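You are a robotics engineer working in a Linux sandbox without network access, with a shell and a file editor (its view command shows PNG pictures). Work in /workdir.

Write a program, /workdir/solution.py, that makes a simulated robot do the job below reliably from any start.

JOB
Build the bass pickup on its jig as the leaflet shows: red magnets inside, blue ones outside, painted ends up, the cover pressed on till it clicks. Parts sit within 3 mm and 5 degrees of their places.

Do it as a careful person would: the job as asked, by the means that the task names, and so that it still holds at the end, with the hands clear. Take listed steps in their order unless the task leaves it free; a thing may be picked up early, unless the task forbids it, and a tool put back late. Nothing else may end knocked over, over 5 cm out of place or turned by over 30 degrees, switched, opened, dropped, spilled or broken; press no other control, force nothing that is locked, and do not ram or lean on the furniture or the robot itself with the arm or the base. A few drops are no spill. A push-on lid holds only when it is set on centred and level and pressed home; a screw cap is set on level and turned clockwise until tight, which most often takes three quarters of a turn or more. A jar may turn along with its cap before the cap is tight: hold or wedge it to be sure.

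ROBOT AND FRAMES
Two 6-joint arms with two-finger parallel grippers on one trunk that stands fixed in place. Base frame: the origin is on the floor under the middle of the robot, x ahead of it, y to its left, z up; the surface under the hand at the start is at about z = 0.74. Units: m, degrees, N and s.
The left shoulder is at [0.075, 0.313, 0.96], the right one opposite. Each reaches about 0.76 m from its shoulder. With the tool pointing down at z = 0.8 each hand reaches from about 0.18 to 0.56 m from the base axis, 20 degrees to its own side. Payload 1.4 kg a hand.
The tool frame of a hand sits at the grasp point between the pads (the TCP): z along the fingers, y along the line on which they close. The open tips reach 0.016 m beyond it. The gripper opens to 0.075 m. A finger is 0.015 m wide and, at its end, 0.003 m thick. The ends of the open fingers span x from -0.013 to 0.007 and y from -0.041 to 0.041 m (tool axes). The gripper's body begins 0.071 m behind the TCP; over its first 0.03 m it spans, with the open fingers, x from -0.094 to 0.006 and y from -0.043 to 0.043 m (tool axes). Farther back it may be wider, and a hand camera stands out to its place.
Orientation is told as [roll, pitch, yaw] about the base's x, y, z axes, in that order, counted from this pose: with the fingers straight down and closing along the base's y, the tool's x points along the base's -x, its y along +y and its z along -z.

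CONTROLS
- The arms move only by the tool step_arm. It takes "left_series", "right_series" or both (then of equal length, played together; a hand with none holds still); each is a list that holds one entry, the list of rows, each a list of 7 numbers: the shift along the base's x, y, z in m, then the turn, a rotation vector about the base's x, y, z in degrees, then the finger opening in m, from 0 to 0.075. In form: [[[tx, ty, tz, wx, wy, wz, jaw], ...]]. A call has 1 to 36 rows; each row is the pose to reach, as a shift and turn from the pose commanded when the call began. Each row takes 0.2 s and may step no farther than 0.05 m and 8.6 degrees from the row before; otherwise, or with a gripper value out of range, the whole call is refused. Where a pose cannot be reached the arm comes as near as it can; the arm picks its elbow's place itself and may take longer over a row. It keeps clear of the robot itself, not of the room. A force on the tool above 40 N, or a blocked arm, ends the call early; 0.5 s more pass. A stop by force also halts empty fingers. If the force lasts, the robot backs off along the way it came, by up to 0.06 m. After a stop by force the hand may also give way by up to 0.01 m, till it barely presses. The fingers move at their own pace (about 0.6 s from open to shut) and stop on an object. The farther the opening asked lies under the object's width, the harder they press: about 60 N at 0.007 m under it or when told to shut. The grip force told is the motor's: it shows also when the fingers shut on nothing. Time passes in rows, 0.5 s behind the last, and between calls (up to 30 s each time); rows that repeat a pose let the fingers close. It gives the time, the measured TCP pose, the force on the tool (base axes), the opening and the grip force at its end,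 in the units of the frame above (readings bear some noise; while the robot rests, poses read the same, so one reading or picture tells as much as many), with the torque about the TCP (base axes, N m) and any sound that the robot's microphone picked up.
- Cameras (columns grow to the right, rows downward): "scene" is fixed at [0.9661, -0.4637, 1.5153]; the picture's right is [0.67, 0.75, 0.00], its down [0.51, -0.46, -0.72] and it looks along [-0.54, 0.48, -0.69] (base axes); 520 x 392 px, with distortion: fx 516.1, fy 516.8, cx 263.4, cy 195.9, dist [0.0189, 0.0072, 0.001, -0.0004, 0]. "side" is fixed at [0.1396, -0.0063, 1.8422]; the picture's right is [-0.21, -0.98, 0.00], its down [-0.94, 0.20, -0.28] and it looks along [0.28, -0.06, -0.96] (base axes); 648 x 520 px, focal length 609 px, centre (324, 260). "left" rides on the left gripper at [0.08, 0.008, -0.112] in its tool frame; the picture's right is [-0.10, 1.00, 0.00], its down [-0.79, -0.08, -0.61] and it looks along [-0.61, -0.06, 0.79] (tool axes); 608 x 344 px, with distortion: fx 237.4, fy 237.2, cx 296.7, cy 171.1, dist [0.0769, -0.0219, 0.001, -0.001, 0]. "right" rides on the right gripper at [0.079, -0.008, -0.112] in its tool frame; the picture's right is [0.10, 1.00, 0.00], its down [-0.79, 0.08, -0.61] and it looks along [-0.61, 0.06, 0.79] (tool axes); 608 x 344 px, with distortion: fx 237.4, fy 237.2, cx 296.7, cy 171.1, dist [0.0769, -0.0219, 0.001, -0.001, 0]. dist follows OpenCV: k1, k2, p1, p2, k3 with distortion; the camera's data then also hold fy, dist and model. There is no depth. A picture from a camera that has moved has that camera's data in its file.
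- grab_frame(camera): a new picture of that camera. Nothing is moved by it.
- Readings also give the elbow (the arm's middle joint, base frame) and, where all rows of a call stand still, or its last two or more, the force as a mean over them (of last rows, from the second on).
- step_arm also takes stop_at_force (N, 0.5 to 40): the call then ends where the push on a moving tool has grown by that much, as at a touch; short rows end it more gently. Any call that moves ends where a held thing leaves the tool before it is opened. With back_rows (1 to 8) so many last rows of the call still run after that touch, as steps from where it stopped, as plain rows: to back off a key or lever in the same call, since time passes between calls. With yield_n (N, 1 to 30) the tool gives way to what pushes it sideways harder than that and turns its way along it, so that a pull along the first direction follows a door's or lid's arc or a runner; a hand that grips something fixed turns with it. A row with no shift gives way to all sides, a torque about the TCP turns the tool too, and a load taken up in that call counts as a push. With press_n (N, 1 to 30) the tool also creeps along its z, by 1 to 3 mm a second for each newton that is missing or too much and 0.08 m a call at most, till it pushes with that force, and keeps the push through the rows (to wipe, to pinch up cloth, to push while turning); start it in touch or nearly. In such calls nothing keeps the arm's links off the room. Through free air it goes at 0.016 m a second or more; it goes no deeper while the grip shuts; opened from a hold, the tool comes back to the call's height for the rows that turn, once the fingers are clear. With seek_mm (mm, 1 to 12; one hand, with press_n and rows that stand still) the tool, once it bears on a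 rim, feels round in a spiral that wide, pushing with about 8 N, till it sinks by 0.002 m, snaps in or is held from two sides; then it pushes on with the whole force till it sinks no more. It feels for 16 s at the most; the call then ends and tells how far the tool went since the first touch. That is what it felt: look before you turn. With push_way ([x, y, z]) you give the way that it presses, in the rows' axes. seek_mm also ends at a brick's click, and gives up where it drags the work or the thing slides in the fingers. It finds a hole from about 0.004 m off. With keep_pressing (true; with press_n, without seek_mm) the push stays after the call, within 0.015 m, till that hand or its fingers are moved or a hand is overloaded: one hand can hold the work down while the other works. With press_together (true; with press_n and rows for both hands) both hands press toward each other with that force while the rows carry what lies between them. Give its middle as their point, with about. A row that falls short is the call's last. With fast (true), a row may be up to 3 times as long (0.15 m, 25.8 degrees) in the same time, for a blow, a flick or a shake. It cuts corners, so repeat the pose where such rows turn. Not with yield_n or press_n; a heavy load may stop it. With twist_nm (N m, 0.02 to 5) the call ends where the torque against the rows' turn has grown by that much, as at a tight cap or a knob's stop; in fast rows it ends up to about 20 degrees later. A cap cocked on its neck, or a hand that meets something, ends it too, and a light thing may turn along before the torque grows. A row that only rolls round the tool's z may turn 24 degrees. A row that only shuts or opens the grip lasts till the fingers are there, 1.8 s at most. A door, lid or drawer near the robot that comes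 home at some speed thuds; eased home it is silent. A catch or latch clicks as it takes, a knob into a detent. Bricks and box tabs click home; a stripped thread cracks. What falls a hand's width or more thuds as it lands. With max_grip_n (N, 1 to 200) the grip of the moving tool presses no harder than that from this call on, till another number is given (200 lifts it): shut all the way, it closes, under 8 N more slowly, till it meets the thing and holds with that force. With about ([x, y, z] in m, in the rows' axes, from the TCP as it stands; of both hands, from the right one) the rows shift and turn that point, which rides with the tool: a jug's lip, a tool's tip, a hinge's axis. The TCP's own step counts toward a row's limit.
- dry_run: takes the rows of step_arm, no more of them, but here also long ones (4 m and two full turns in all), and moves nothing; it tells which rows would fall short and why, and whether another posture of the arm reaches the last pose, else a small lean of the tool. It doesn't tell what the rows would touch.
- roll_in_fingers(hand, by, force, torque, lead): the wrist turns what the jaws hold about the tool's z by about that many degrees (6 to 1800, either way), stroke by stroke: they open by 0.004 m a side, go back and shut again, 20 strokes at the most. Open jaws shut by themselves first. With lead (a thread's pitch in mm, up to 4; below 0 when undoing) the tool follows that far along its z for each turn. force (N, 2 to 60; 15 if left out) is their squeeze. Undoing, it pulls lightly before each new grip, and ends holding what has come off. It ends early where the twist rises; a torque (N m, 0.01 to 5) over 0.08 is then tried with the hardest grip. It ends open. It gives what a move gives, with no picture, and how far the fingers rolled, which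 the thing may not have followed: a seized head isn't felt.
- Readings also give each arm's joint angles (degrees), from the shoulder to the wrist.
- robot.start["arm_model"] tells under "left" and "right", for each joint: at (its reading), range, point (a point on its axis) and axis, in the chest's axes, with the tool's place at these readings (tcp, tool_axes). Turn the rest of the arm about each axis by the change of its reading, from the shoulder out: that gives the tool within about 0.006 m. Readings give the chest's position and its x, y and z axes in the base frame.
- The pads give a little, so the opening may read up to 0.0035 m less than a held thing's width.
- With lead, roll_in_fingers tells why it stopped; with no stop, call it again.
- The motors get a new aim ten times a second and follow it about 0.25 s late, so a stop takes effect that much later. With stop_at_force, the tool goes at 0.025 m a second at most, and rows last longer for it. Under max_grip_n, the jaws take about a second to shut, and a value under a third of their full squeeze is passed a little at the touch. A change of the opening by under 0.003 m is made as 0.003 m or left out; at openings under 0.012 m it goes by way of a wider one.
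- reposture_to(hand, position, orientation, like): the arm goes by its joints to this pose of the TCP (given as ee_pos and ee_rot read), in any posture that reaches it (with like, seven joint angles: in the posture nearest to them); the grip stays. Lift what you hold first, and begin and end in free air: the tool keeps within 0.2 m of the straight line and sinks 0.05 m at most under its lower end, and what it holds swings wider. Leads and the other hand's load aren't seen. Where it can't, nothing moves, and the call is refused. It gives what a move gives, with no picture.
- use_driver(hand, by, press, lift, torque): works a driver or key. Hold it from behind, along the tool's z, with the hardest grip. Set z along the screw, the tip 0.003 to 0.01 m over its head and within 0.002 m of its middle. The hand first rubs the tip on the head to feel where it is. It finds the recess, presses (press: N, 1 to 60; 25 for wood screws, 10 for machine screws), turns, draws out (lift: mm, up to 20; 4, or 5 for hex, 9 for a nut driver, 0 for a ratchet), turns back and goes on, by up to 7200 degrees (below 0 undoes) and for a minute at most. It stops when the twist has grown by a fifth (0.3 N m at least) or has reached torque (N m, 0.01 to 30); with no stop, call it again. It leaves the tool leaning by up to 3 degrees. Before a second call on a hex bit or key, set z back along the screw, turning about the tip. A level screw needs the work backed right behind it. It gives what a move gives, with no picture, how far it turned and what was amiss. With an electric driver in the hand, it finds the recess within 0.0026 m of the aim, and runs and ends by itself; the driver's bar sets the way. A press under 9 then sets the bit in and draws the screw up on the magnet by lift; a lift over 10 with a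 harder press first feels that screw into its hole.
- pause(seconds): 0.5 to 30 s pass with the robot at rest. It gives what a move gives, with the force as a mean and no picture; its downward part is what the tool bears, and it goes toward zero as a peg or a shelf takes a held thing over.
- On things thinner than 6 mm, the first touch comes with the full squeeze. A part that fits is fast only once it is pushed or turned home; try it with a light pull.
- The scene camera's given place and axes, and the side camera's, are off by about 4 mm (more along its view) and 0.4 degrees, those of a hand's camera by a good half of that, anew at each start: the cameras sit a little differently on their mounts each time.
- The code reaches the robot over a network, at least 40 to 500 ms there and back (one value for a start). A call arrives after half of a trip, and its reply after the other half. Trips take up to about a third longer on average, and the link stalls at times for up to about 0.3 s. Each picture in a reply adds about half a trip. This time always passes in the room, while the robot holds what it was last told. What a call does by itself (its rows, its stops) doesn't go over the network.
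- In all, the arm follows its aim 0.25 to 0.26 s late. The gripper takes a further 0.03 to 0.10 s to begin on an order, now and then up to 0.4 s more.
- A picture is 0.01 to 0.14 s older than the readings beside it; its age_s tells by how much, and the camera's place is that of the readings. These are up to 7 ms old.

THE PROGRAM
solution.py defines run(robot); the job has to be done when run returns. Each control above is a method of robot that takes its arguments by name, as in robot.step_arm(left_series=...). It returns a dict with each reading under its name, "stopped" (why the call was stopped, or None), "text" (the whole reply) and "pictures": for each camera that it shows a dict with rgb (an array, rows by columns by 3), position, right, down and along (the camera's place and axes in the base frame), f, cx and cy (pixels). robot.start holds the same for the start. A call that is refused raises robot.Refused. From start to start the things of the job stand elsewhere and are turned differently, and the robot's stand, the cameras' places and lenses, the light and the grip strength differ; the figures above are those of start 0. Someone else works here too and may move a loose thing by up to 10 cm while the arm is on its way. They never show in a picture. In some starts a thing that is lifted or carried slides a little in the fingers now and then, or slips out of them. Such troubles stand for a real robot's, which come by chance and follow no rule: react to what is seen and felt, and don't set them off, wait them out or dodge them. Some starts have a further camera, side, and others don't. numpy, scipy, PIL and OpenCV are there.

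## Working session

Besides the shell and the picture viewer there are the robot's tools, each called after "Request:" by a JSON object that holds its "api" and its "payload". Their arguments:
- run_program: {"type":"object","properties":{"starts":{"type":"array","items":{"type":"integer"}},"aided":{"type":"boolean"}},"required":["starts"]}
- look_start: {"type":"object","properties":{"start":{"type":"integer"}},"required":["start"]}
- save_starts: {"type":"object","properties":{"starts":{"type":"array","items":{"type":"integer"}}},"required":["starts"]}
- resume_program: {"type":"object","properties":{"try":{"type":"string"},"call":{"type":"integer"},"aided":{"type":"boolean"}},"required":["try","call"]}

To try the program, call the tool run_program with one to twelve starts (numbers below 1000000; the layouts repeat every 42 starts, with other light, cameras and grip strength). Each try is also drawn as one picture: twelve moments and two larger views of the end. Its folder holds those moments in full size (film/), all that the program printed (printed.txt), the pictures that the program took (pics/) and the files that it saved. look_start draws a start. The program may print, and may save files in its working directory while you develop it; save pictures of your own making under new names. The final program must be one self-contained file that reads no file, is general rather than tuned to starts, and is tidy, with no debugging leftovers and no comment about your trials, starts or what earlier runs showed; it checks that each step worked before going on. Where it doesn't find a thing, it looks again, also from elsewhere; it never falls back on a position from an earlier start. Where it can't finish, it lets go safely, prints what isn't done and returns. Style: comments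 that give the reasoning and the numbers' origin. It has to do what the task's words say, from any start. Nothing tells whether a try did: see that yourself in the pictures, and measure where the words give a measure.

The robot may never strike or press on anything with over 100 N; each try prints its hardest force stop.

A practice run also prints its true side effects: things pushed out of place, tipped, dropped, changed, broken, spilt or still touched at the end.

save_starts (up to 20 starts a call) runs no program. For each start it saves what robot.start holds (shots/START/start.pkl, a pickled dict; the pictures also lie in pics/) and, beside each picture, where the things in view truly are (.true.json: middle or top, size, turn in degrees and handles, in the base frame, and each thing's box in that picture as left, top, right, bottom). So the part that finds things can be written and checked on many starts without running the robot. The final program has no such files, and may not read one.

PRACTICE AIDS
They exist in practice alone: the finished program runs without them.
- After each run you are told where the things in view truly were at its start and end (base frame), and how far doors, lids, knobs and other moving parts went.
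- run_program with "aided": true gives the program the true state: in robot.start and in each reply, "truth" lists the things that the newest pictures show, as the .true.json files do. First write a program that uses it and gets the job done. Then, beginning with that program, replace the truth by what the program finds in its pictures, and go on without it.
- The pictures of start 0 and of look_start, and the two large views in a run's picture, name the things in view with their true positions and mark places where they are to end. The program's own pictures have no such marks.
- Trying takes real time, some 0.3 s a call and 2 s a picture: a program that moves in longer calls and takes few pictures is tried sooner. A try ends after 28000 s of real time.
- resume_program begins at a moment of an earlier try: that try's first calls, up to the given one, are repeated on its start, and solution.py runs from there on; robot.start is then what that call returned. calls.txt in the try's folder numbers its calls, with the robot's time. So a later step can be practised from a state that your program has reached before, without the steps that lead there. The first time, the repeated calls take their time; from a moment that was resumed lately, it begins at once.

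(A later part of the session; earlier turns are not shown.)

```bash
cd /workdir; cat > tab.py <<'E'
import json,glob,pickle,sys,os
def things(s):
    out=[]
    for f in glob.glob(f'shots/{s}/pics/*.true.json'):
        for t in json.load(open(f))['things']:
            if 'patch' in t['name']: continue
            k=(t['name'],tuple(t['centre']))
            if k not in [(o['name'],tuple(o['centre'])) for o in out]: out.append(t)
    return sorted(out,key=lambda t:t['name'])
if __name__=='__main__':
  for s in [int(a) for a in sys.argv[1:]]:
    st=pickle.load(open(f'shots/{s}/start.pkl','rb'))
    print('==',s,st['left_ee_pos'],st['right_ee_pos'],{c:p['position'].round(2).tolist() for c,p in st['pictures'].items() if c in('scene','side')})
    for t in things(s):
        print('  ',t['name'],t['centre'],t.get('size'),t.get('yaw'),t.get('tilt'),t.get('foot_top_z'),{k:v for k,v in t.items() if k not in('name','centre','size','yaw','tilt','foot_top_z','box')} or '')
E
python3 tab.py $(seq 0 16)
```

```text
== 0 [0.2995, 0.5478, 0.9592] [0.2777, -0.4393, 0.9568] {'scene': [0.97, -0.46, 1.52], 'side': [0.14, -0.01, 1.84]}
   brass baseplate [0.513, 0.285, 0.764] [0.13, 0.042, 0.015] 5.0 0 [0.757, 0.772] 
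   copper coil [0.511, -0.306, 0.759] [0.095, 0.03, 0.014] -106.0 2 [0.75, 0.768] 
   pickup cover [0.484, 0.14, 0.76] [0.103, 0.037, 0.021] -23.0 0 [0.75, 0.771] 
   short magnet [0.524, -0.116, 0.752] [0.012, 0.012, 0.023] -8.0 0 [0.74, 0.763] 
   short magnet [0.43, -0.296, 0.752] [0.012, 0.012, 0.023] -108.0 0 [0.74, 0.763] 
   tall magnet [0.49, -0.149, 0.758] [0.012, 0.012, 0.026] -90.0 0 [0.745, 0.771] 
   tall magnet [0.473, -0.11, 0.753] [0.012, 0.012, 0.026] 113.0 0 [0.74, 0.766] 
   top plate [0.519, 0.213, 0.759] [0.096, 0.03, 0.004] 5.0 0 [0.757, 0.761] 
== 1 [0.2653, 0.058, 0.992] [0.248, -0.4838, 1.0228] {'scene': [0.81, 0.19, 1.62], 'side': [0.16, 0.14, 1.77]}
   brass baseplate [0.381, 0.245, 0.756] [0.13, 0.042, 0.015] 137.0 8 [0.74, 0.771] 
   copper coil [0.52, -0.31, 0.759] [0.095, 0.03, 0.014] 25.0 0 [0.752, 0.766] 
   pickup cover [0.462, 0.102, 0.76] [0.103, 0.037, 0.021] -176.0 0 [0.75, 0.771] 
   pickup jig [0.47, -0.05, 0.753] [0.16, 0.09, 0.027] -90.0 0 [0.74, 0.767] 
   pickup leaflet [0.634, -0.05, 0.883] [0.42, 0.145, 0.287] -90.0 0 [0.74, 1.027] 
   plate board [0.47, 0.165, 0.748] [0.2, 0.15, 0.017] -90.0 0 [0.74, 0.757] 
   short magnet [0.357, -0.311, 0.752] [0.012, 0.012, 0.023] 54.0 0 [0.74, 0.763] 
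   short magnet [0.476, -0.172, 0.752] [0.012, 0.012, 0.023] 94.0 0 [0.74, 0.763] 
   tall magnet [0.44, -0.199, 0.758] [0.012, 0.012, 0.026] -90.0 0 [0.745, 0.771] 
   tall magnet [0.39, -0.258, 0.753] [0.012, 0.012, 0.026] -96.0 0 [0.74, 0.766] 
   top plate [0.477, 0.162, 0.759] [0.096, 0.03, 0.004] 0.0 0 [0.757, 0.761] 
== 2 [0.2747, 0.4441, 0.9548] [0.248, -0.4807, 0.958] {'scene': [0.14, -0.53, 1.67], 'side': [0.93, 0.33, 1.67]}
   brass baseplate [0.482, 0.254, 0.756] [0.13, 0.042, 0.015] -171.0 7 [0.74, 0.772] 
   copper coil [0.632, -0.342, 0.759] [0.095, 0.03, 0.014] 119.0 0 [0.752, 0.766] 
   pickup cover [0.565, 0.084, 0.76] [0.103, 0.037, 0.021] -3.0 0 [0.75, 0.771] 
   short magnet [0.479, -0.353, 0.752] [0.012, 0.012, 0.023] -163.0 0 [0.74, 0.763] 
   short magnet [0.54, -0.331, 0.756] [0.012, 0.012, 0.023] -90.0 0 [0.745, 0.768] 
   tall magnet [0.478, -0.298, 0.753] [0.012, 0.012, 0.026] 131.0 0 [0.74, 0.766] 
   tall magnet [0.487, -0.234, 0.753] [0.012, 0.012, 0.026] 35.0 0 [0.74, 0.766] 
   top plate [0.569, 0.154, 0.759] [0.096, 0.03, 0.004] -3.0 0 [0.757, 0.761] 
== 3 [0.2537, 0.4747, 0.9994] [0.2704, -0.4483, 1.0037] {'scene': [0.24, 0.67, 1.58], 'side': [0.69, -0.68, 1.54]}
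   brass baseplate [0.573, 0.288, 0.764] [0.13, 0.042, 0.015] 25.0 0 [0.757, 0.772] 
   copper coil [0.547, -0.307, 0.757] [0.095, 0.03, 0.014] -23.0 19 [0.74, 0.774] 
   pickup cover [0.521, 0.141, 0.76] [0.103, 0.037, 0.021] -4.0 0 [0.75, 0.771] 
   short magnet [0.54, -0.193, 0.756] [0.012, 0.012, 0.023] -90.0 0 [0.745, 0.768] 
   short magnet [0.475, -0.22, 0.752] [0.012, 0.012, 0.023] -173.0 0 [0.74, 0.763] 
   tall magnet [0.476, -0.125, 0.753] [0.012, 0.012, 0.026] 99.0 0 [0.74, 0.766] 
   tall magnet [0.515, -0.122, 0.753] [0.012, 0.012, 0.026] 28.0 0 [0.74, 0.766] 
   top plate [0.566, 0.198, 0.759] [0.096, 0.03, 0.004] 3.0 0 [0.757, 0.761] 
== 4 [0.2663, 0.0708, 1.0128] [0.3375, -0.2491, 0.9805] {'scene': [0.93, -0.73, 1.76], 'side': [0.02, -0.83, 1.23]}
   brass baseplate [0.376, 0.12, 0.753] [0.13, 0.042, 0.015] 91.0 15 [0.74, 0.766] 
   copper coil [0.489, -0.367, 0.759] [0.095, 0.03, 0.014] 98.0 0 [0.752, 0.766] 
   magnet board [0.47, -0.315, 0.746] [0.17, 0.135, 0.012] -90.0 0 [0.74, 0.752] 
   pickup cover [0.477, 0.042, 0.76] [0.103, 0.037, 0.021] 0.0 0 [0.75, 0.771] 
   pickup jig [0.47, -0.1, 0.753] [0.16, 0.09, 0.027] -90.0 0 [0.74, 0.767] 
   pickup leaflet [0.634, -0.1, 0.883] [0.42, 0.145, 0.287] -90.0 0 [0.74, 1.027] 
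   plate board [0.47, 0.115, 0.748] [0.2, 0.15, 0.017] -90.0 0 [0.74, 0.757] 
   short magnet [0.535, -0.408, 0.752] [0.012, 0.012, 0.023] 94.0 0 [0.74, 0.763] 
   short magnet [0.391, -0.389, 0.752] [0.012, 0.012, 0.023] -81.0 0 [0.74, 0.763] 
   tall magnet [0.376, -0.219, 0.753] [0.012, 0.012, 0.026] -152.0 0 [0.74, 0.766] 
   tall magnet [0.517, -0.214, 0.753] [0.012, 0.012, 0.026] 84.0 0 [0.74, 0.766] 
   top plate [0.477, 0.112, 0.759] [0.096, 0.03, 0.004] 0.0 0 [0.757, 0.761] 
== 5 [0.2869, 0.4256, 1.0035] [0.2878, -0.1666, 1.0097] {'scene': [-0.03, 0.38, 1.65], 'side': [0.39, -0.74, 1.46]}
   brass baseplate [0.521, 0.178, 0.761] [0.13, 0.042, 0.015] 167.0 10 [0.742, 0.78] 
   copper coil [0.379, -0.273, 0.755] [0.095, 0.03, 0.014] 38.0 10 [0.74, 0.77] 
   magnet board [0.47, -0.315, 0.746] [0.17, 0.135, 0.012] -90.0 0 [0.74, 0.752] 
   pickup cover [0.462, 0.026, 0.76] [0.103, 0.037, 0.021] -3.0 0 [0.75, 0.771] 
   pickup jig [0.47, -0.1, 0.753] [0.16, 0.09, 0.027] -90.0 0 [0.74, 0.767] 
   pickup leaflet [0.634, -0.1, 0.883] [0.42, 0.145, 0.287] -90.0 0 [0.74, 1.027] 
   short magnet [0.379, -0.36, 0.746] [0.012, 0.012, 0.023] 85.0 90 [0.737, 0.754] 
   short magnet [0.476, -0.41, 0.752] [0.012, 0.012, 0.023] 149.0 0 [0.74, 0.763] 
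   tall magnet [0.377, -0.395, 0.753] [0.012, 0.012, 0.026] 52.0 0 [0.74, 0.766] 
   tall magnet [0.523, -0.216, 0.753] [0.012, 0.012, 0.026] -125.0 0 [0.74, 0.766] 
   top plate [0.466, 0.096, 0.759] [0.096, 0.03, 0.004] -3.0 0 [0.757, 0.761] 
== 6 [0.2949, 0.4152, 1.0092] [0.3156, -0.2364, 1.0181] {'scene': [0.95, -0.28, 1.56], 'side': [0.11, 0.61, 1.56]}
   brass baseplate [0.449, 0.204, 0.764] [0.13, 0.042, 0.015] 71.0 0 [0.757, 0.772] 
   copper coil [0.526, -0.375, 0.759] [0.095, 0.03, 0.014] -120.0 0 [0.752, 0.766] 
   magnet board [0.47, -0.315, 0.746] [0.17, 0.135, 0.012] -90.0 0 [0.74, 0.752] 
   pickup cover [0.396, 0.056, 0.76] [0.103, 0.037, 0.021] -8.0 0 [0.75, 0.771] 
   pickup jig [0.47, -0.1, 0.753] [0.16, 0.09, 0.027] -90.0 0 [0.74, 0.767] 
   pickup leaflet [0.637, -0.083, 0.883] [0.42, 0.145, 0.287] -89.0 0 [0.74, 1.027] 
   short magnet [0.378, -0.307, 0.752] [0.012, 0.012, 0.023] 57.0 0 [0.74, 0.763] 
   short magnet [0.396, -0.251, 0.752] [0.012, 0.012, 0.023] -165.0 0 [0.74, 0.763] 
   tall magnet [0.44, -0.249, 0.758] [0.012, 0.012, 0.026] -90.0 0 [0.745, 0.771] 
   tall magnet [0.457, -0.407, 0.753] [0.012, 0.012, 0.026] 164.0 0 [0.74, 0.766] 
   top plate [0.477, 0.112, 0.759] [0.096, 0.03, 0.004] 0.0 0 [0.757, 0.761] 
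== 7 [0.3742, 0.2319, 0.9597] [0.3208, -0.0918, 0.9602] {'scene': [0.62, -0.64, 1.39], 'side': [0.15, 0.86, 1.16]}
   brass baseplate [0.527, 0.341, 0.76] [0.13, 0.042, 0.015] 6.0 10 [0.74, 0.779] 
   copper coil [0.433, -0.11, 0.759] [0.095, 0.03, 0.014] 16.0 0 [0.752, 0.766] 
   magnet board [0.47, -0.165, 0.746] [0.17, 0.135, 0.012] -90.0 0 [0.74, 0.752] 
   pickup cover [0.44, 0.193, 0.76] [0.103, 0.037, 0.021] -11.0 0 [0.75, 0.771] 
   pickup jig [0.47, 0.05, 0.753] [0.16, 0.09, 0.027] -90.0 0 [0.74, 0.767] 
   pickup leaflet [0.629, 0.004, 0.883] [0.42, 0.145, 0.287] -90.0 0 [0.74, 1.027] 
   plate board [0.448, 0.266, 0.748] [0.2, 0.15, 0.017] -101.0 0 [0.74, 0.757] 
   short magnet [0.381, -0.169, 0.752] [0.012, 0.012, 0.023] 75.0 0 [0.74, 0.763] 
   short magnet [0.436, -0.259, 0.752] [0.012, 0.012, 0.023] 150.0 0 [0.74, 0.763] 
   tall magnet [0.385, -0.244, 0.753] [0.012, 0.012, 0.026] 44.0 0 [0.74, 0.766] 
   tall magnet [0.38, -0.062, 0.753] [0.012, 0.012, 0.026] -8.0 0 [0.74, 0.766] 
   top plate [0.454, 0.262, 0.759] [0.096, 0.03, 0.004] -11.0 0 [0.757, 0.761] 
== 8 [0.3262, 0.2265, 0.9587] [0.2928, -0.4217, 1.0197] {'scene': [0.84, 0.43, 1.52], 'side': [0.1, -0.14, 1.78]}
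   brass baseplate [0.377, 0.354, 0.755] [0.13, 0.042, 0.015] 168.0 7 [0.74, 0.771] 
   copper coil [0.454, -0.224, 0.759] [0.095, 0.03, 0.014] 151.0 0 [0.752, 0.766] 
   pickup cover [0.477, 0.192, 0.76] [0.103, 0.037, 0.021] 0.0 0 [0.75, 0.771] 
   pickup jig [0.47, 0.05, 0.753] [0.16, 0.09, 0.027] -90.0 0 [0.74, 0.767] 
   pickup leaflet [0.634, 0.05, 0.883] [0.42, 0.145, 0.287] -90.0 0 [0.74, 1.027] 
   plate board [0.47, 0.265, 0.748] [0.2, 0.15, 0.017] -90.0 0 [0.74, 0.757] 
   short magnet [0.444, -0.147, 0.756] [0.012, 0.012, 0.023] -89.0 0 [0.745, 0.768] 
   short magnet [0.377, -0.07, 0.752] [0.012, 0.012, 0.023] 142.0 0 [0.74, 0.763] 
   tall magnet [0.474, -0.07, 0.753] [0.012, 0.012, 0.026] 26.0 0 [0.74, 0.766] 
   tall magnet [0.512, -0.066, 0.753] [0.012, 0.012, 0.026] -160.0 0 [0.74, 0.766] 
   top plate [0.477, 0.262, 0.759] [0.096, 0.03, 0.004] 0.0 0 [0.757, 0.761] 
== 9 [0.3055, 0.1354, 0.9592] [0.2572, -0.4674, 0.976] {'scene': [0.7, 0.3, 1.63], 'side': [0.09, -0.5, 1.63]}
   brass baseplate [0.483, 0.24, 0.763] [0.13, 0.042, 0.015] -180.0 8 [0.747, 0.779] 
   copper coil [0.56, -0.351, 0.759] [0.095, 0.03, 0.014] -92.0 0 [0.752, 0.766] 
   magnet board [0.52, -0.265, 0.746] [0.17, 0.135, 0.012] -102.0 0 [0.74, 0.752] 
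   pickup cover [0.432, 0.095, 0.756] [0.103, 0.037, 0.021] -89.0 20 [0.74, 0.772] 
   pickup jig [0.52, -0.05, 0.753] [0.16, 0.09, 0.027] -90.0 0 [0.74, 0.767] 
   plate board [0.52, 0.165, 0.748] [0.2, 0.15, 0.017] -90.0 0 [0.74, 0.757] 
   short magnet [0.511, -0.166, 0.752] [0.012, 0.012, 0.023] 36.0 0 [0.74, 0.763] 
   short magnet [0.583, -0.162, 0.752] [0.012, 0.012, 0.023] 81.0 0 [0.74, 0.763] 
   tall magnet [0.447, -0.195, 0.753] [0.012, 0.012, 0.026] 107.0 0 [0.74, 0.766] 
   tall magnet [0.431, -0.249, 0.753] [0.012, 0.012, 0.026] 107.0 0 [0.74, 0.766] 
   top plate [0.527, 0.162, 0.759] [0.096, 0.03, 0.004] 0.0 0 [0.757, 0.761] 
== 10 [0.3421, 0.1984, 0.9581] [0.2895, -0.4191, 0.9564] {'scene': [0.94, 0.45, 1.42], 'side': [0.14, -0.27, 1.76]}
   brass baseplate [0.401, 0.335, 0.757] [0.13, 0.042, 0.015] -74.0 0 [0.75, 0.765] 
   copper coil [0.375, -0.235, 0.747] [0.095, 0.03, 0.014] -97.0 0 [0.74, 0.754] 
   pickup cover [0.422, 0.203, 0.76] [0.103, 0.037, 0.021] -170.0 0 [0.75, 0.771] 
   pickup jig [0.47, 0.05, 0.753] [0.16, 0.09, 0.027] -90.0 0 [0.74, 0.767] 
   pickup leaflet [0.638, 0.059, 0.883] [0.42, 0.145, 0.287] -90.0 0 [0.74, 1.027] 
   plate board [0.469, 0.262, 0.748] [0.2, 0.15, 0.017] -89.0 0 [0.74, 0.757] 
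   short magnet [0.44, -0.143, 0.756] [0.012, 0.012, 0.023] -90.0 0 [0.745, 0.768] 
   short magnet [0.388, -0.141, 0.752] [0.012, 0.012, 0.023] -29.0 0 [0.74, 0.763] 
   tall magnet [0.45, -0.07, 0.753] [0.012, 0.012, 0.026] -88.0 0 [0.74, 0.766] 
   tall magnet [0.416, -0.06, 0.753] [0.012, 0.012, 0.026] 109.0 0 [0.74, 0.766] 
   top plate [0.475, 0.259, 0.759] [0.096, 0.03, 0.004] 1.0 0 [0.757, 0.761] 
== 11 [0.2614, 0.4698, 1.0056] [0.2643, -0.4568, 0.9563] {'scene': [0.39, -0.77, 1.47], 'side': [0.03, 0.49, 1.62]}
   brass baseplate [0.584, 0.295, 0.762] [0.13, 0.042, 0.015] 106.0 10 [0.748, 0.776] 
   copper coil [0.608, -0.249, 0.759] [0.095, 0.03, 0.014] 15.0 0 [0.752, 0.766] 
   magnet board [0.57, -0.215, 0.746] [0.17, 0.135, 0.012] -90.0 0 [0.74, 0.752] 
   pickup cover [0.461, 0.25, 0.75] [0.103, 0.037, 0.021] -95.0 0 [0.74, 0.761] 
   short magnet [0.496, -0.261, 0.752] [0.012, 0.012, 0.023] -21.0 0 [0.74, 0.763] 
   short magnet [0.514, -0.107, 0.746] [0.012, 0.012, 0.023] 155.0 90 [0.738, 0.753] 
   tall magnet [0.541, -0.115, 0.753] [0.012, 0.012, 0.026] -28.0 0 [0.74, 0.766] 
   tall magnet [0.491, -0.18, 0.753] [0.012, 0.012, 0.026] -118.0 0 [0.74, 0.766] 
   top plate [0.577, 0.211, 0.759] [0.096, 0.03, 0.004] 0.0 0 [0.757, 0.761] 
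== 12 [0.3453, 0.1934, 0.9598] [0.2816, -0.4263, 0.9565] {'scene': [0.93, -0.5, 1.5], 'side': [0.07, 0.21, 1.81]}
   brass baseplate [0.521, 0.382, 0.76] [0.13, 0.042, 0.015] 155.0 10 [0.74, 0.779] 
   copper coil [0.505, -0.115, 0.759] [0.095, 0.03, 0.014] -90.0 0 [0.752, 0.766] 
   pickup cover [0.45, 0.233, 0.76] [0.103, 0.037, 0.021] 7.0 0 [0.75, 0.771] 
   pickup jig [0.47, 0.1, 0.753] [0.16, 0.09, 0.027] -90.0 0 [0.74, 0.767] 
   pickup leaflet [0.634, 0.1, 0.883] [0.42, 0.145, 0.287] -90.0 0 [0.74, 1.027] 
   plate board [0.46, 0.306, 0.748] [0.2, 0.15, 0.017] -87.0 0 [0.74, 0.757] 
   short magnet [0.378, -0.205, 0.752] [0.012, 0.012, 0.023] -126.0 0 [0.74, 0.763] 
   short magnet [0.396, -0.12, 0.752] [0.012, 0.012, 0.023] 126.0 0 [0.74, 0.763] 
   tall magnet [0.378, -0.014, 0.753] [0.012, 0.012, 0.026] 141.0 0 [0.74, 0.766] 
   tall magnet [0.521, -0.208, 0.753] [0.012, 0.012, 0.026] 63.0 0 [0.74, 0.766] 
   top plate [0.467, 0.303, 0.759] [0.096, 0.03, 0.004] 3.0 0 [0.757, 0.761] 
== 13 [0.3269, 0.2876, 1.0246] [0.2943, -0.4053, 0.9589] {'scene': [0.06, -0.42, 1.67], 'side': [0.82, -0.31, 1.63]}
   brass baseplate [0.399, 0.381, 0.758] [0.13, 0.042, 0.015] -22.0 8 [0.742, 0.775] 
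   copper coil [0.399, -0.114, 0.758] [0.095, 0.03, 0.014] -150.0 14 [0.74, 0.777] 
   pickup cover [0.383, 0.25, 0.756] [0.103, 0.037, 0.021] 93.0 19 [0.74, 0.772] 
   pickup jig [0.47, 0.1, 0.753] [0.16, 0.09, 0.027] -90.0 0 [0.74, 0.767] 
   plate board [0.47, 0.315, 0.748] [0.2, 0.15, 0.017] -90.0 0 [0.74, 0.757] 
   short magnet [0.438, -0.01, 0.752] [0.012, 0.012, 0.023] -124.0 0 [0.74, 0.763] 
   short magnet [0.44, -0.181, 0.756] [0.012, 0.012, 0.023] -90.0 0 [0.745, 0.768] 
   tall magnet [0.485, -0.016, 0.753] [0.012, 0.012, 0.026] -92.0 0 [0.74, 0.766] 
   tall magnet [0.466, -0.209, 0.753] [0.012, 0.012, 0.026] -82.0 0 [0.74, 0.766] 
   top plate [0.477, 0.312, 0.759] [0.096, 0.03, 0.004] 0.0 0 [0.757, 0.761] 
== 14 [0.2907, 0.4115, 0.9576] [0.3115, -0.2783, 0.9592] {'scene': [0.05, 0.42, 1.64], 'side': [0.92, -0.04, 1.64]}
   brass baseplate [0.422, 0.027, 0.752] [0.13, 0.042, 0.015] -84.0 14 [0.74, 0.765] 
   copper coil [0.518, -0.268, 0.759] [0.095, 0.03, 0.014] -81.0 0 [0.752, 0.766] 
   magnet board [0.52, -0.315, 0.746] [0.17, 0.135, 0.012] -90.0 0 [0.74, 0.752] 
   pickup cover [0.527, 0.042, 0.76] [0.103, 0.037, 0.021] 0.0 0 [0.75, 0.771] 
   pickup jig [0.52, -0.1, 0.753] [0.16, 0.09, 0.027] -90.0 0 [0.74, 0.767] 
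   short magnet [0.431, -0.248, 0.752] [0.012, 0.012, 0.023] 158.0 0 [0.74, 0.763] 
   short magnet [0.49, -0.381, 0.756] [0.012, 0.012, 0.023] -90.0 0 [0.745, 0.768] 
   tall magnet [0.43, -0.395, 0.753] [0.012, 0.012, 0.026] -83.0 0 [0.74, 0.766] 
   tall magnet [0.433, -0.33, 0.753] [0.012, 0.012, 0.026] 149.0 0 [0.74, 0.766] 
   top plate [0.527, 0.112, 0.759] [0.096, 0.03, 0.004] 0.0 0 [0.757, 0.761] 
== 15 [0.2993, 0.1527, 1.0053] [0.2664, -0.0604, 1.0094] {'scene': [0.17, 0.76, 1.33], 'side': [0.8, 0.39, 1.54]}
   brass baseplate [0.383, 0.312, 0.754] [0.13, 0.042, 0.015] -90.0 18 [0.74, 0.767] 
   copper coil [0.505, -0.165, 0.759] [0.095, 0.03, 0.014] -90.0 0 [0.752, 0.766] 
   magnet board [0.47, -0.165, 0.746] [0.17, 0.135, 0.012] -90.0 0 [0.74, 0.752] 
   pickup cover [0.477, 0.192, 0.76] [0.103, 0.037, 0.021] 0.0 0 [0.75, 0.771] 
   pickup jig [0.47, 0.05, 0.753] [0.16, 0.09, 0.027] -90.0 0 [0.74, 0.767] 
   pickup leaflet [0.634, 0.05, 0.883] [0.42, 0.145, 0.287] -90.0 0 [0.74, 1.027] 
   plate board [0.47, 0.265, 0.748] [0.2, 0.15, 0.017] -90.0 0 [0.74, 0.757] 
   short magnet [0.378, -0.107, 0.752] [0.012, 0.012, 0.023] -50.0 0 [0.74, 0.763] 
   short magnet [0.44, -0.231, 0.756] [0.012, 0.012, 0.023] -90.0 0 [0.745, 0.768] 
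   tall magnet [0.485, -0.066, 0.753] [0.012, 0.012, 0.026] 158.0 0 [0.74, 0.766] 
   tall magnet [0.378, -0.248, 0.753] [0.012, 0.012, 0.026] 49.0 0 [0.74, 0.766] 
   top plate [0.477, 0.262, 0.759] [0.096, 0.03, 0.004] 0.0 0 [0.757, 0.761] 
== 16 [0.3392, 0.1975, 0.9594] [0.2686, -0.0353, 0.9597] {'scene': [0.65, 0.48, 1.56], 'side': [-0.04, -0.52, 1.85]}
   brass baseplate [0.414, 0.345, 0.762] [0.13, 0.042, 0.015] 176.0 8 [0.746, 0.779] 
   copper coil [0.505, -0.165, 0.759] [0.095, 0.03, 0.014] -90.0 0 [0.752, 0.766] 
   magnet board [0.47, -0.165, 0.746] [0.17, 0.135, 0.012] -90.0 0 [0.74, 0.752] 
   pickup cover [0.445, 0.193, 0.76] [0.103, 0.037, 0.021] -5.0 0 [0.75, 0.771] 
   pickup jig [0.47, 0.05, 0.753] [0.16, 0.09, 0.027] -90.0 0 [0.74, 0.767] 
   pickup leaflet [0.634, 0.05, 0.883] [0.42, 0.145, 0.287] -90.0 0 [0.74, 1.027] 
   plate board [0.445, 0.266, 0.748] [0.2, 0.15, 0.017] -95.0 0 [0.74, 0.757] 
   short magnet [0.51, -0.066, 0.752] [0.012, 0.012, 0.023] -34.0 0 [0.74, 0.763] 
   short magnet [0.378, -0.193, 0.752] [0.012, 0.012, 0.023] 150.0 0 [0.74, 0.763] 
   tall magnet [0.394, -0.245, 0.753] [0.012, 0.012, 0.026] 160.0 0 [0.74, 0.766] 
   tall magnet [0.44, -0.187, 0.758] [0.012, 0.012, 0.026] -90.0 0 [0.745, 0.771] 
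   top plate [0.451, 0.263, 0.759] [0.096, 0.03, 0.004] -5.0 0 [0.757, 0.761] 
```

```bash
cd /workdir; cat > mont.py <<'E'
import sys,cv2,numpy as np
def mont(files,out,cols=3,scale=1.0,labels=True):
    ims=[cv2.imread(f) if isinstance(f,str) else f for f in files]
    ims=[cv2.resize(i,None,fx=scale,fy=scale,interpolation=cv2.INTER_CUBIC if scale>1 else cv2.INTER_AREA) for i in ims]
    h=max(i.shape[0] for i in ims); w=max(i.shape[1] for i in ims)
    rows=(len(ims)+cols-1)//cols
    M=np.zeros((rows*h,cols*w,3),np.uint8)
    for k,i in enumerate(ims):
        r,c=divmod(k,cols); M[r*h:r*h+i.shape[0],c*w:c*w+i.shape[1]]=i
        if labels and isinstance(files[k],str): cv2.putText(M,files[k][-28:],(c*w+3,r*h+12),0,0.4,(0,255,255),1)
    cv2.imwrite(out,M)
if __name__=='__main__':
    mont(sys.argv[4:],sys.argv[1],int(sys.argv[2]),float(sys.argv[3]))
E
mkdir -p v; python3 mont.py v/a.png 3 1 shots/{2,3,4,5,6,7}/pics/000_side.png;  python3 mont.py v/b.png 3 1 shots/{2,3,4,5,6,7,8,9,10}/pics/000_scene.png
python3 -c "
import cv2
i=cv2.imread('shots/0/pics/000_side.png')
cv2.imwrite('v/c.png',cv2.resize(i[30:330,80:480],None,fx=4,fy=4,interpolation=cv2.INTER_CUBIC))"
```

```text
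(no output)
```

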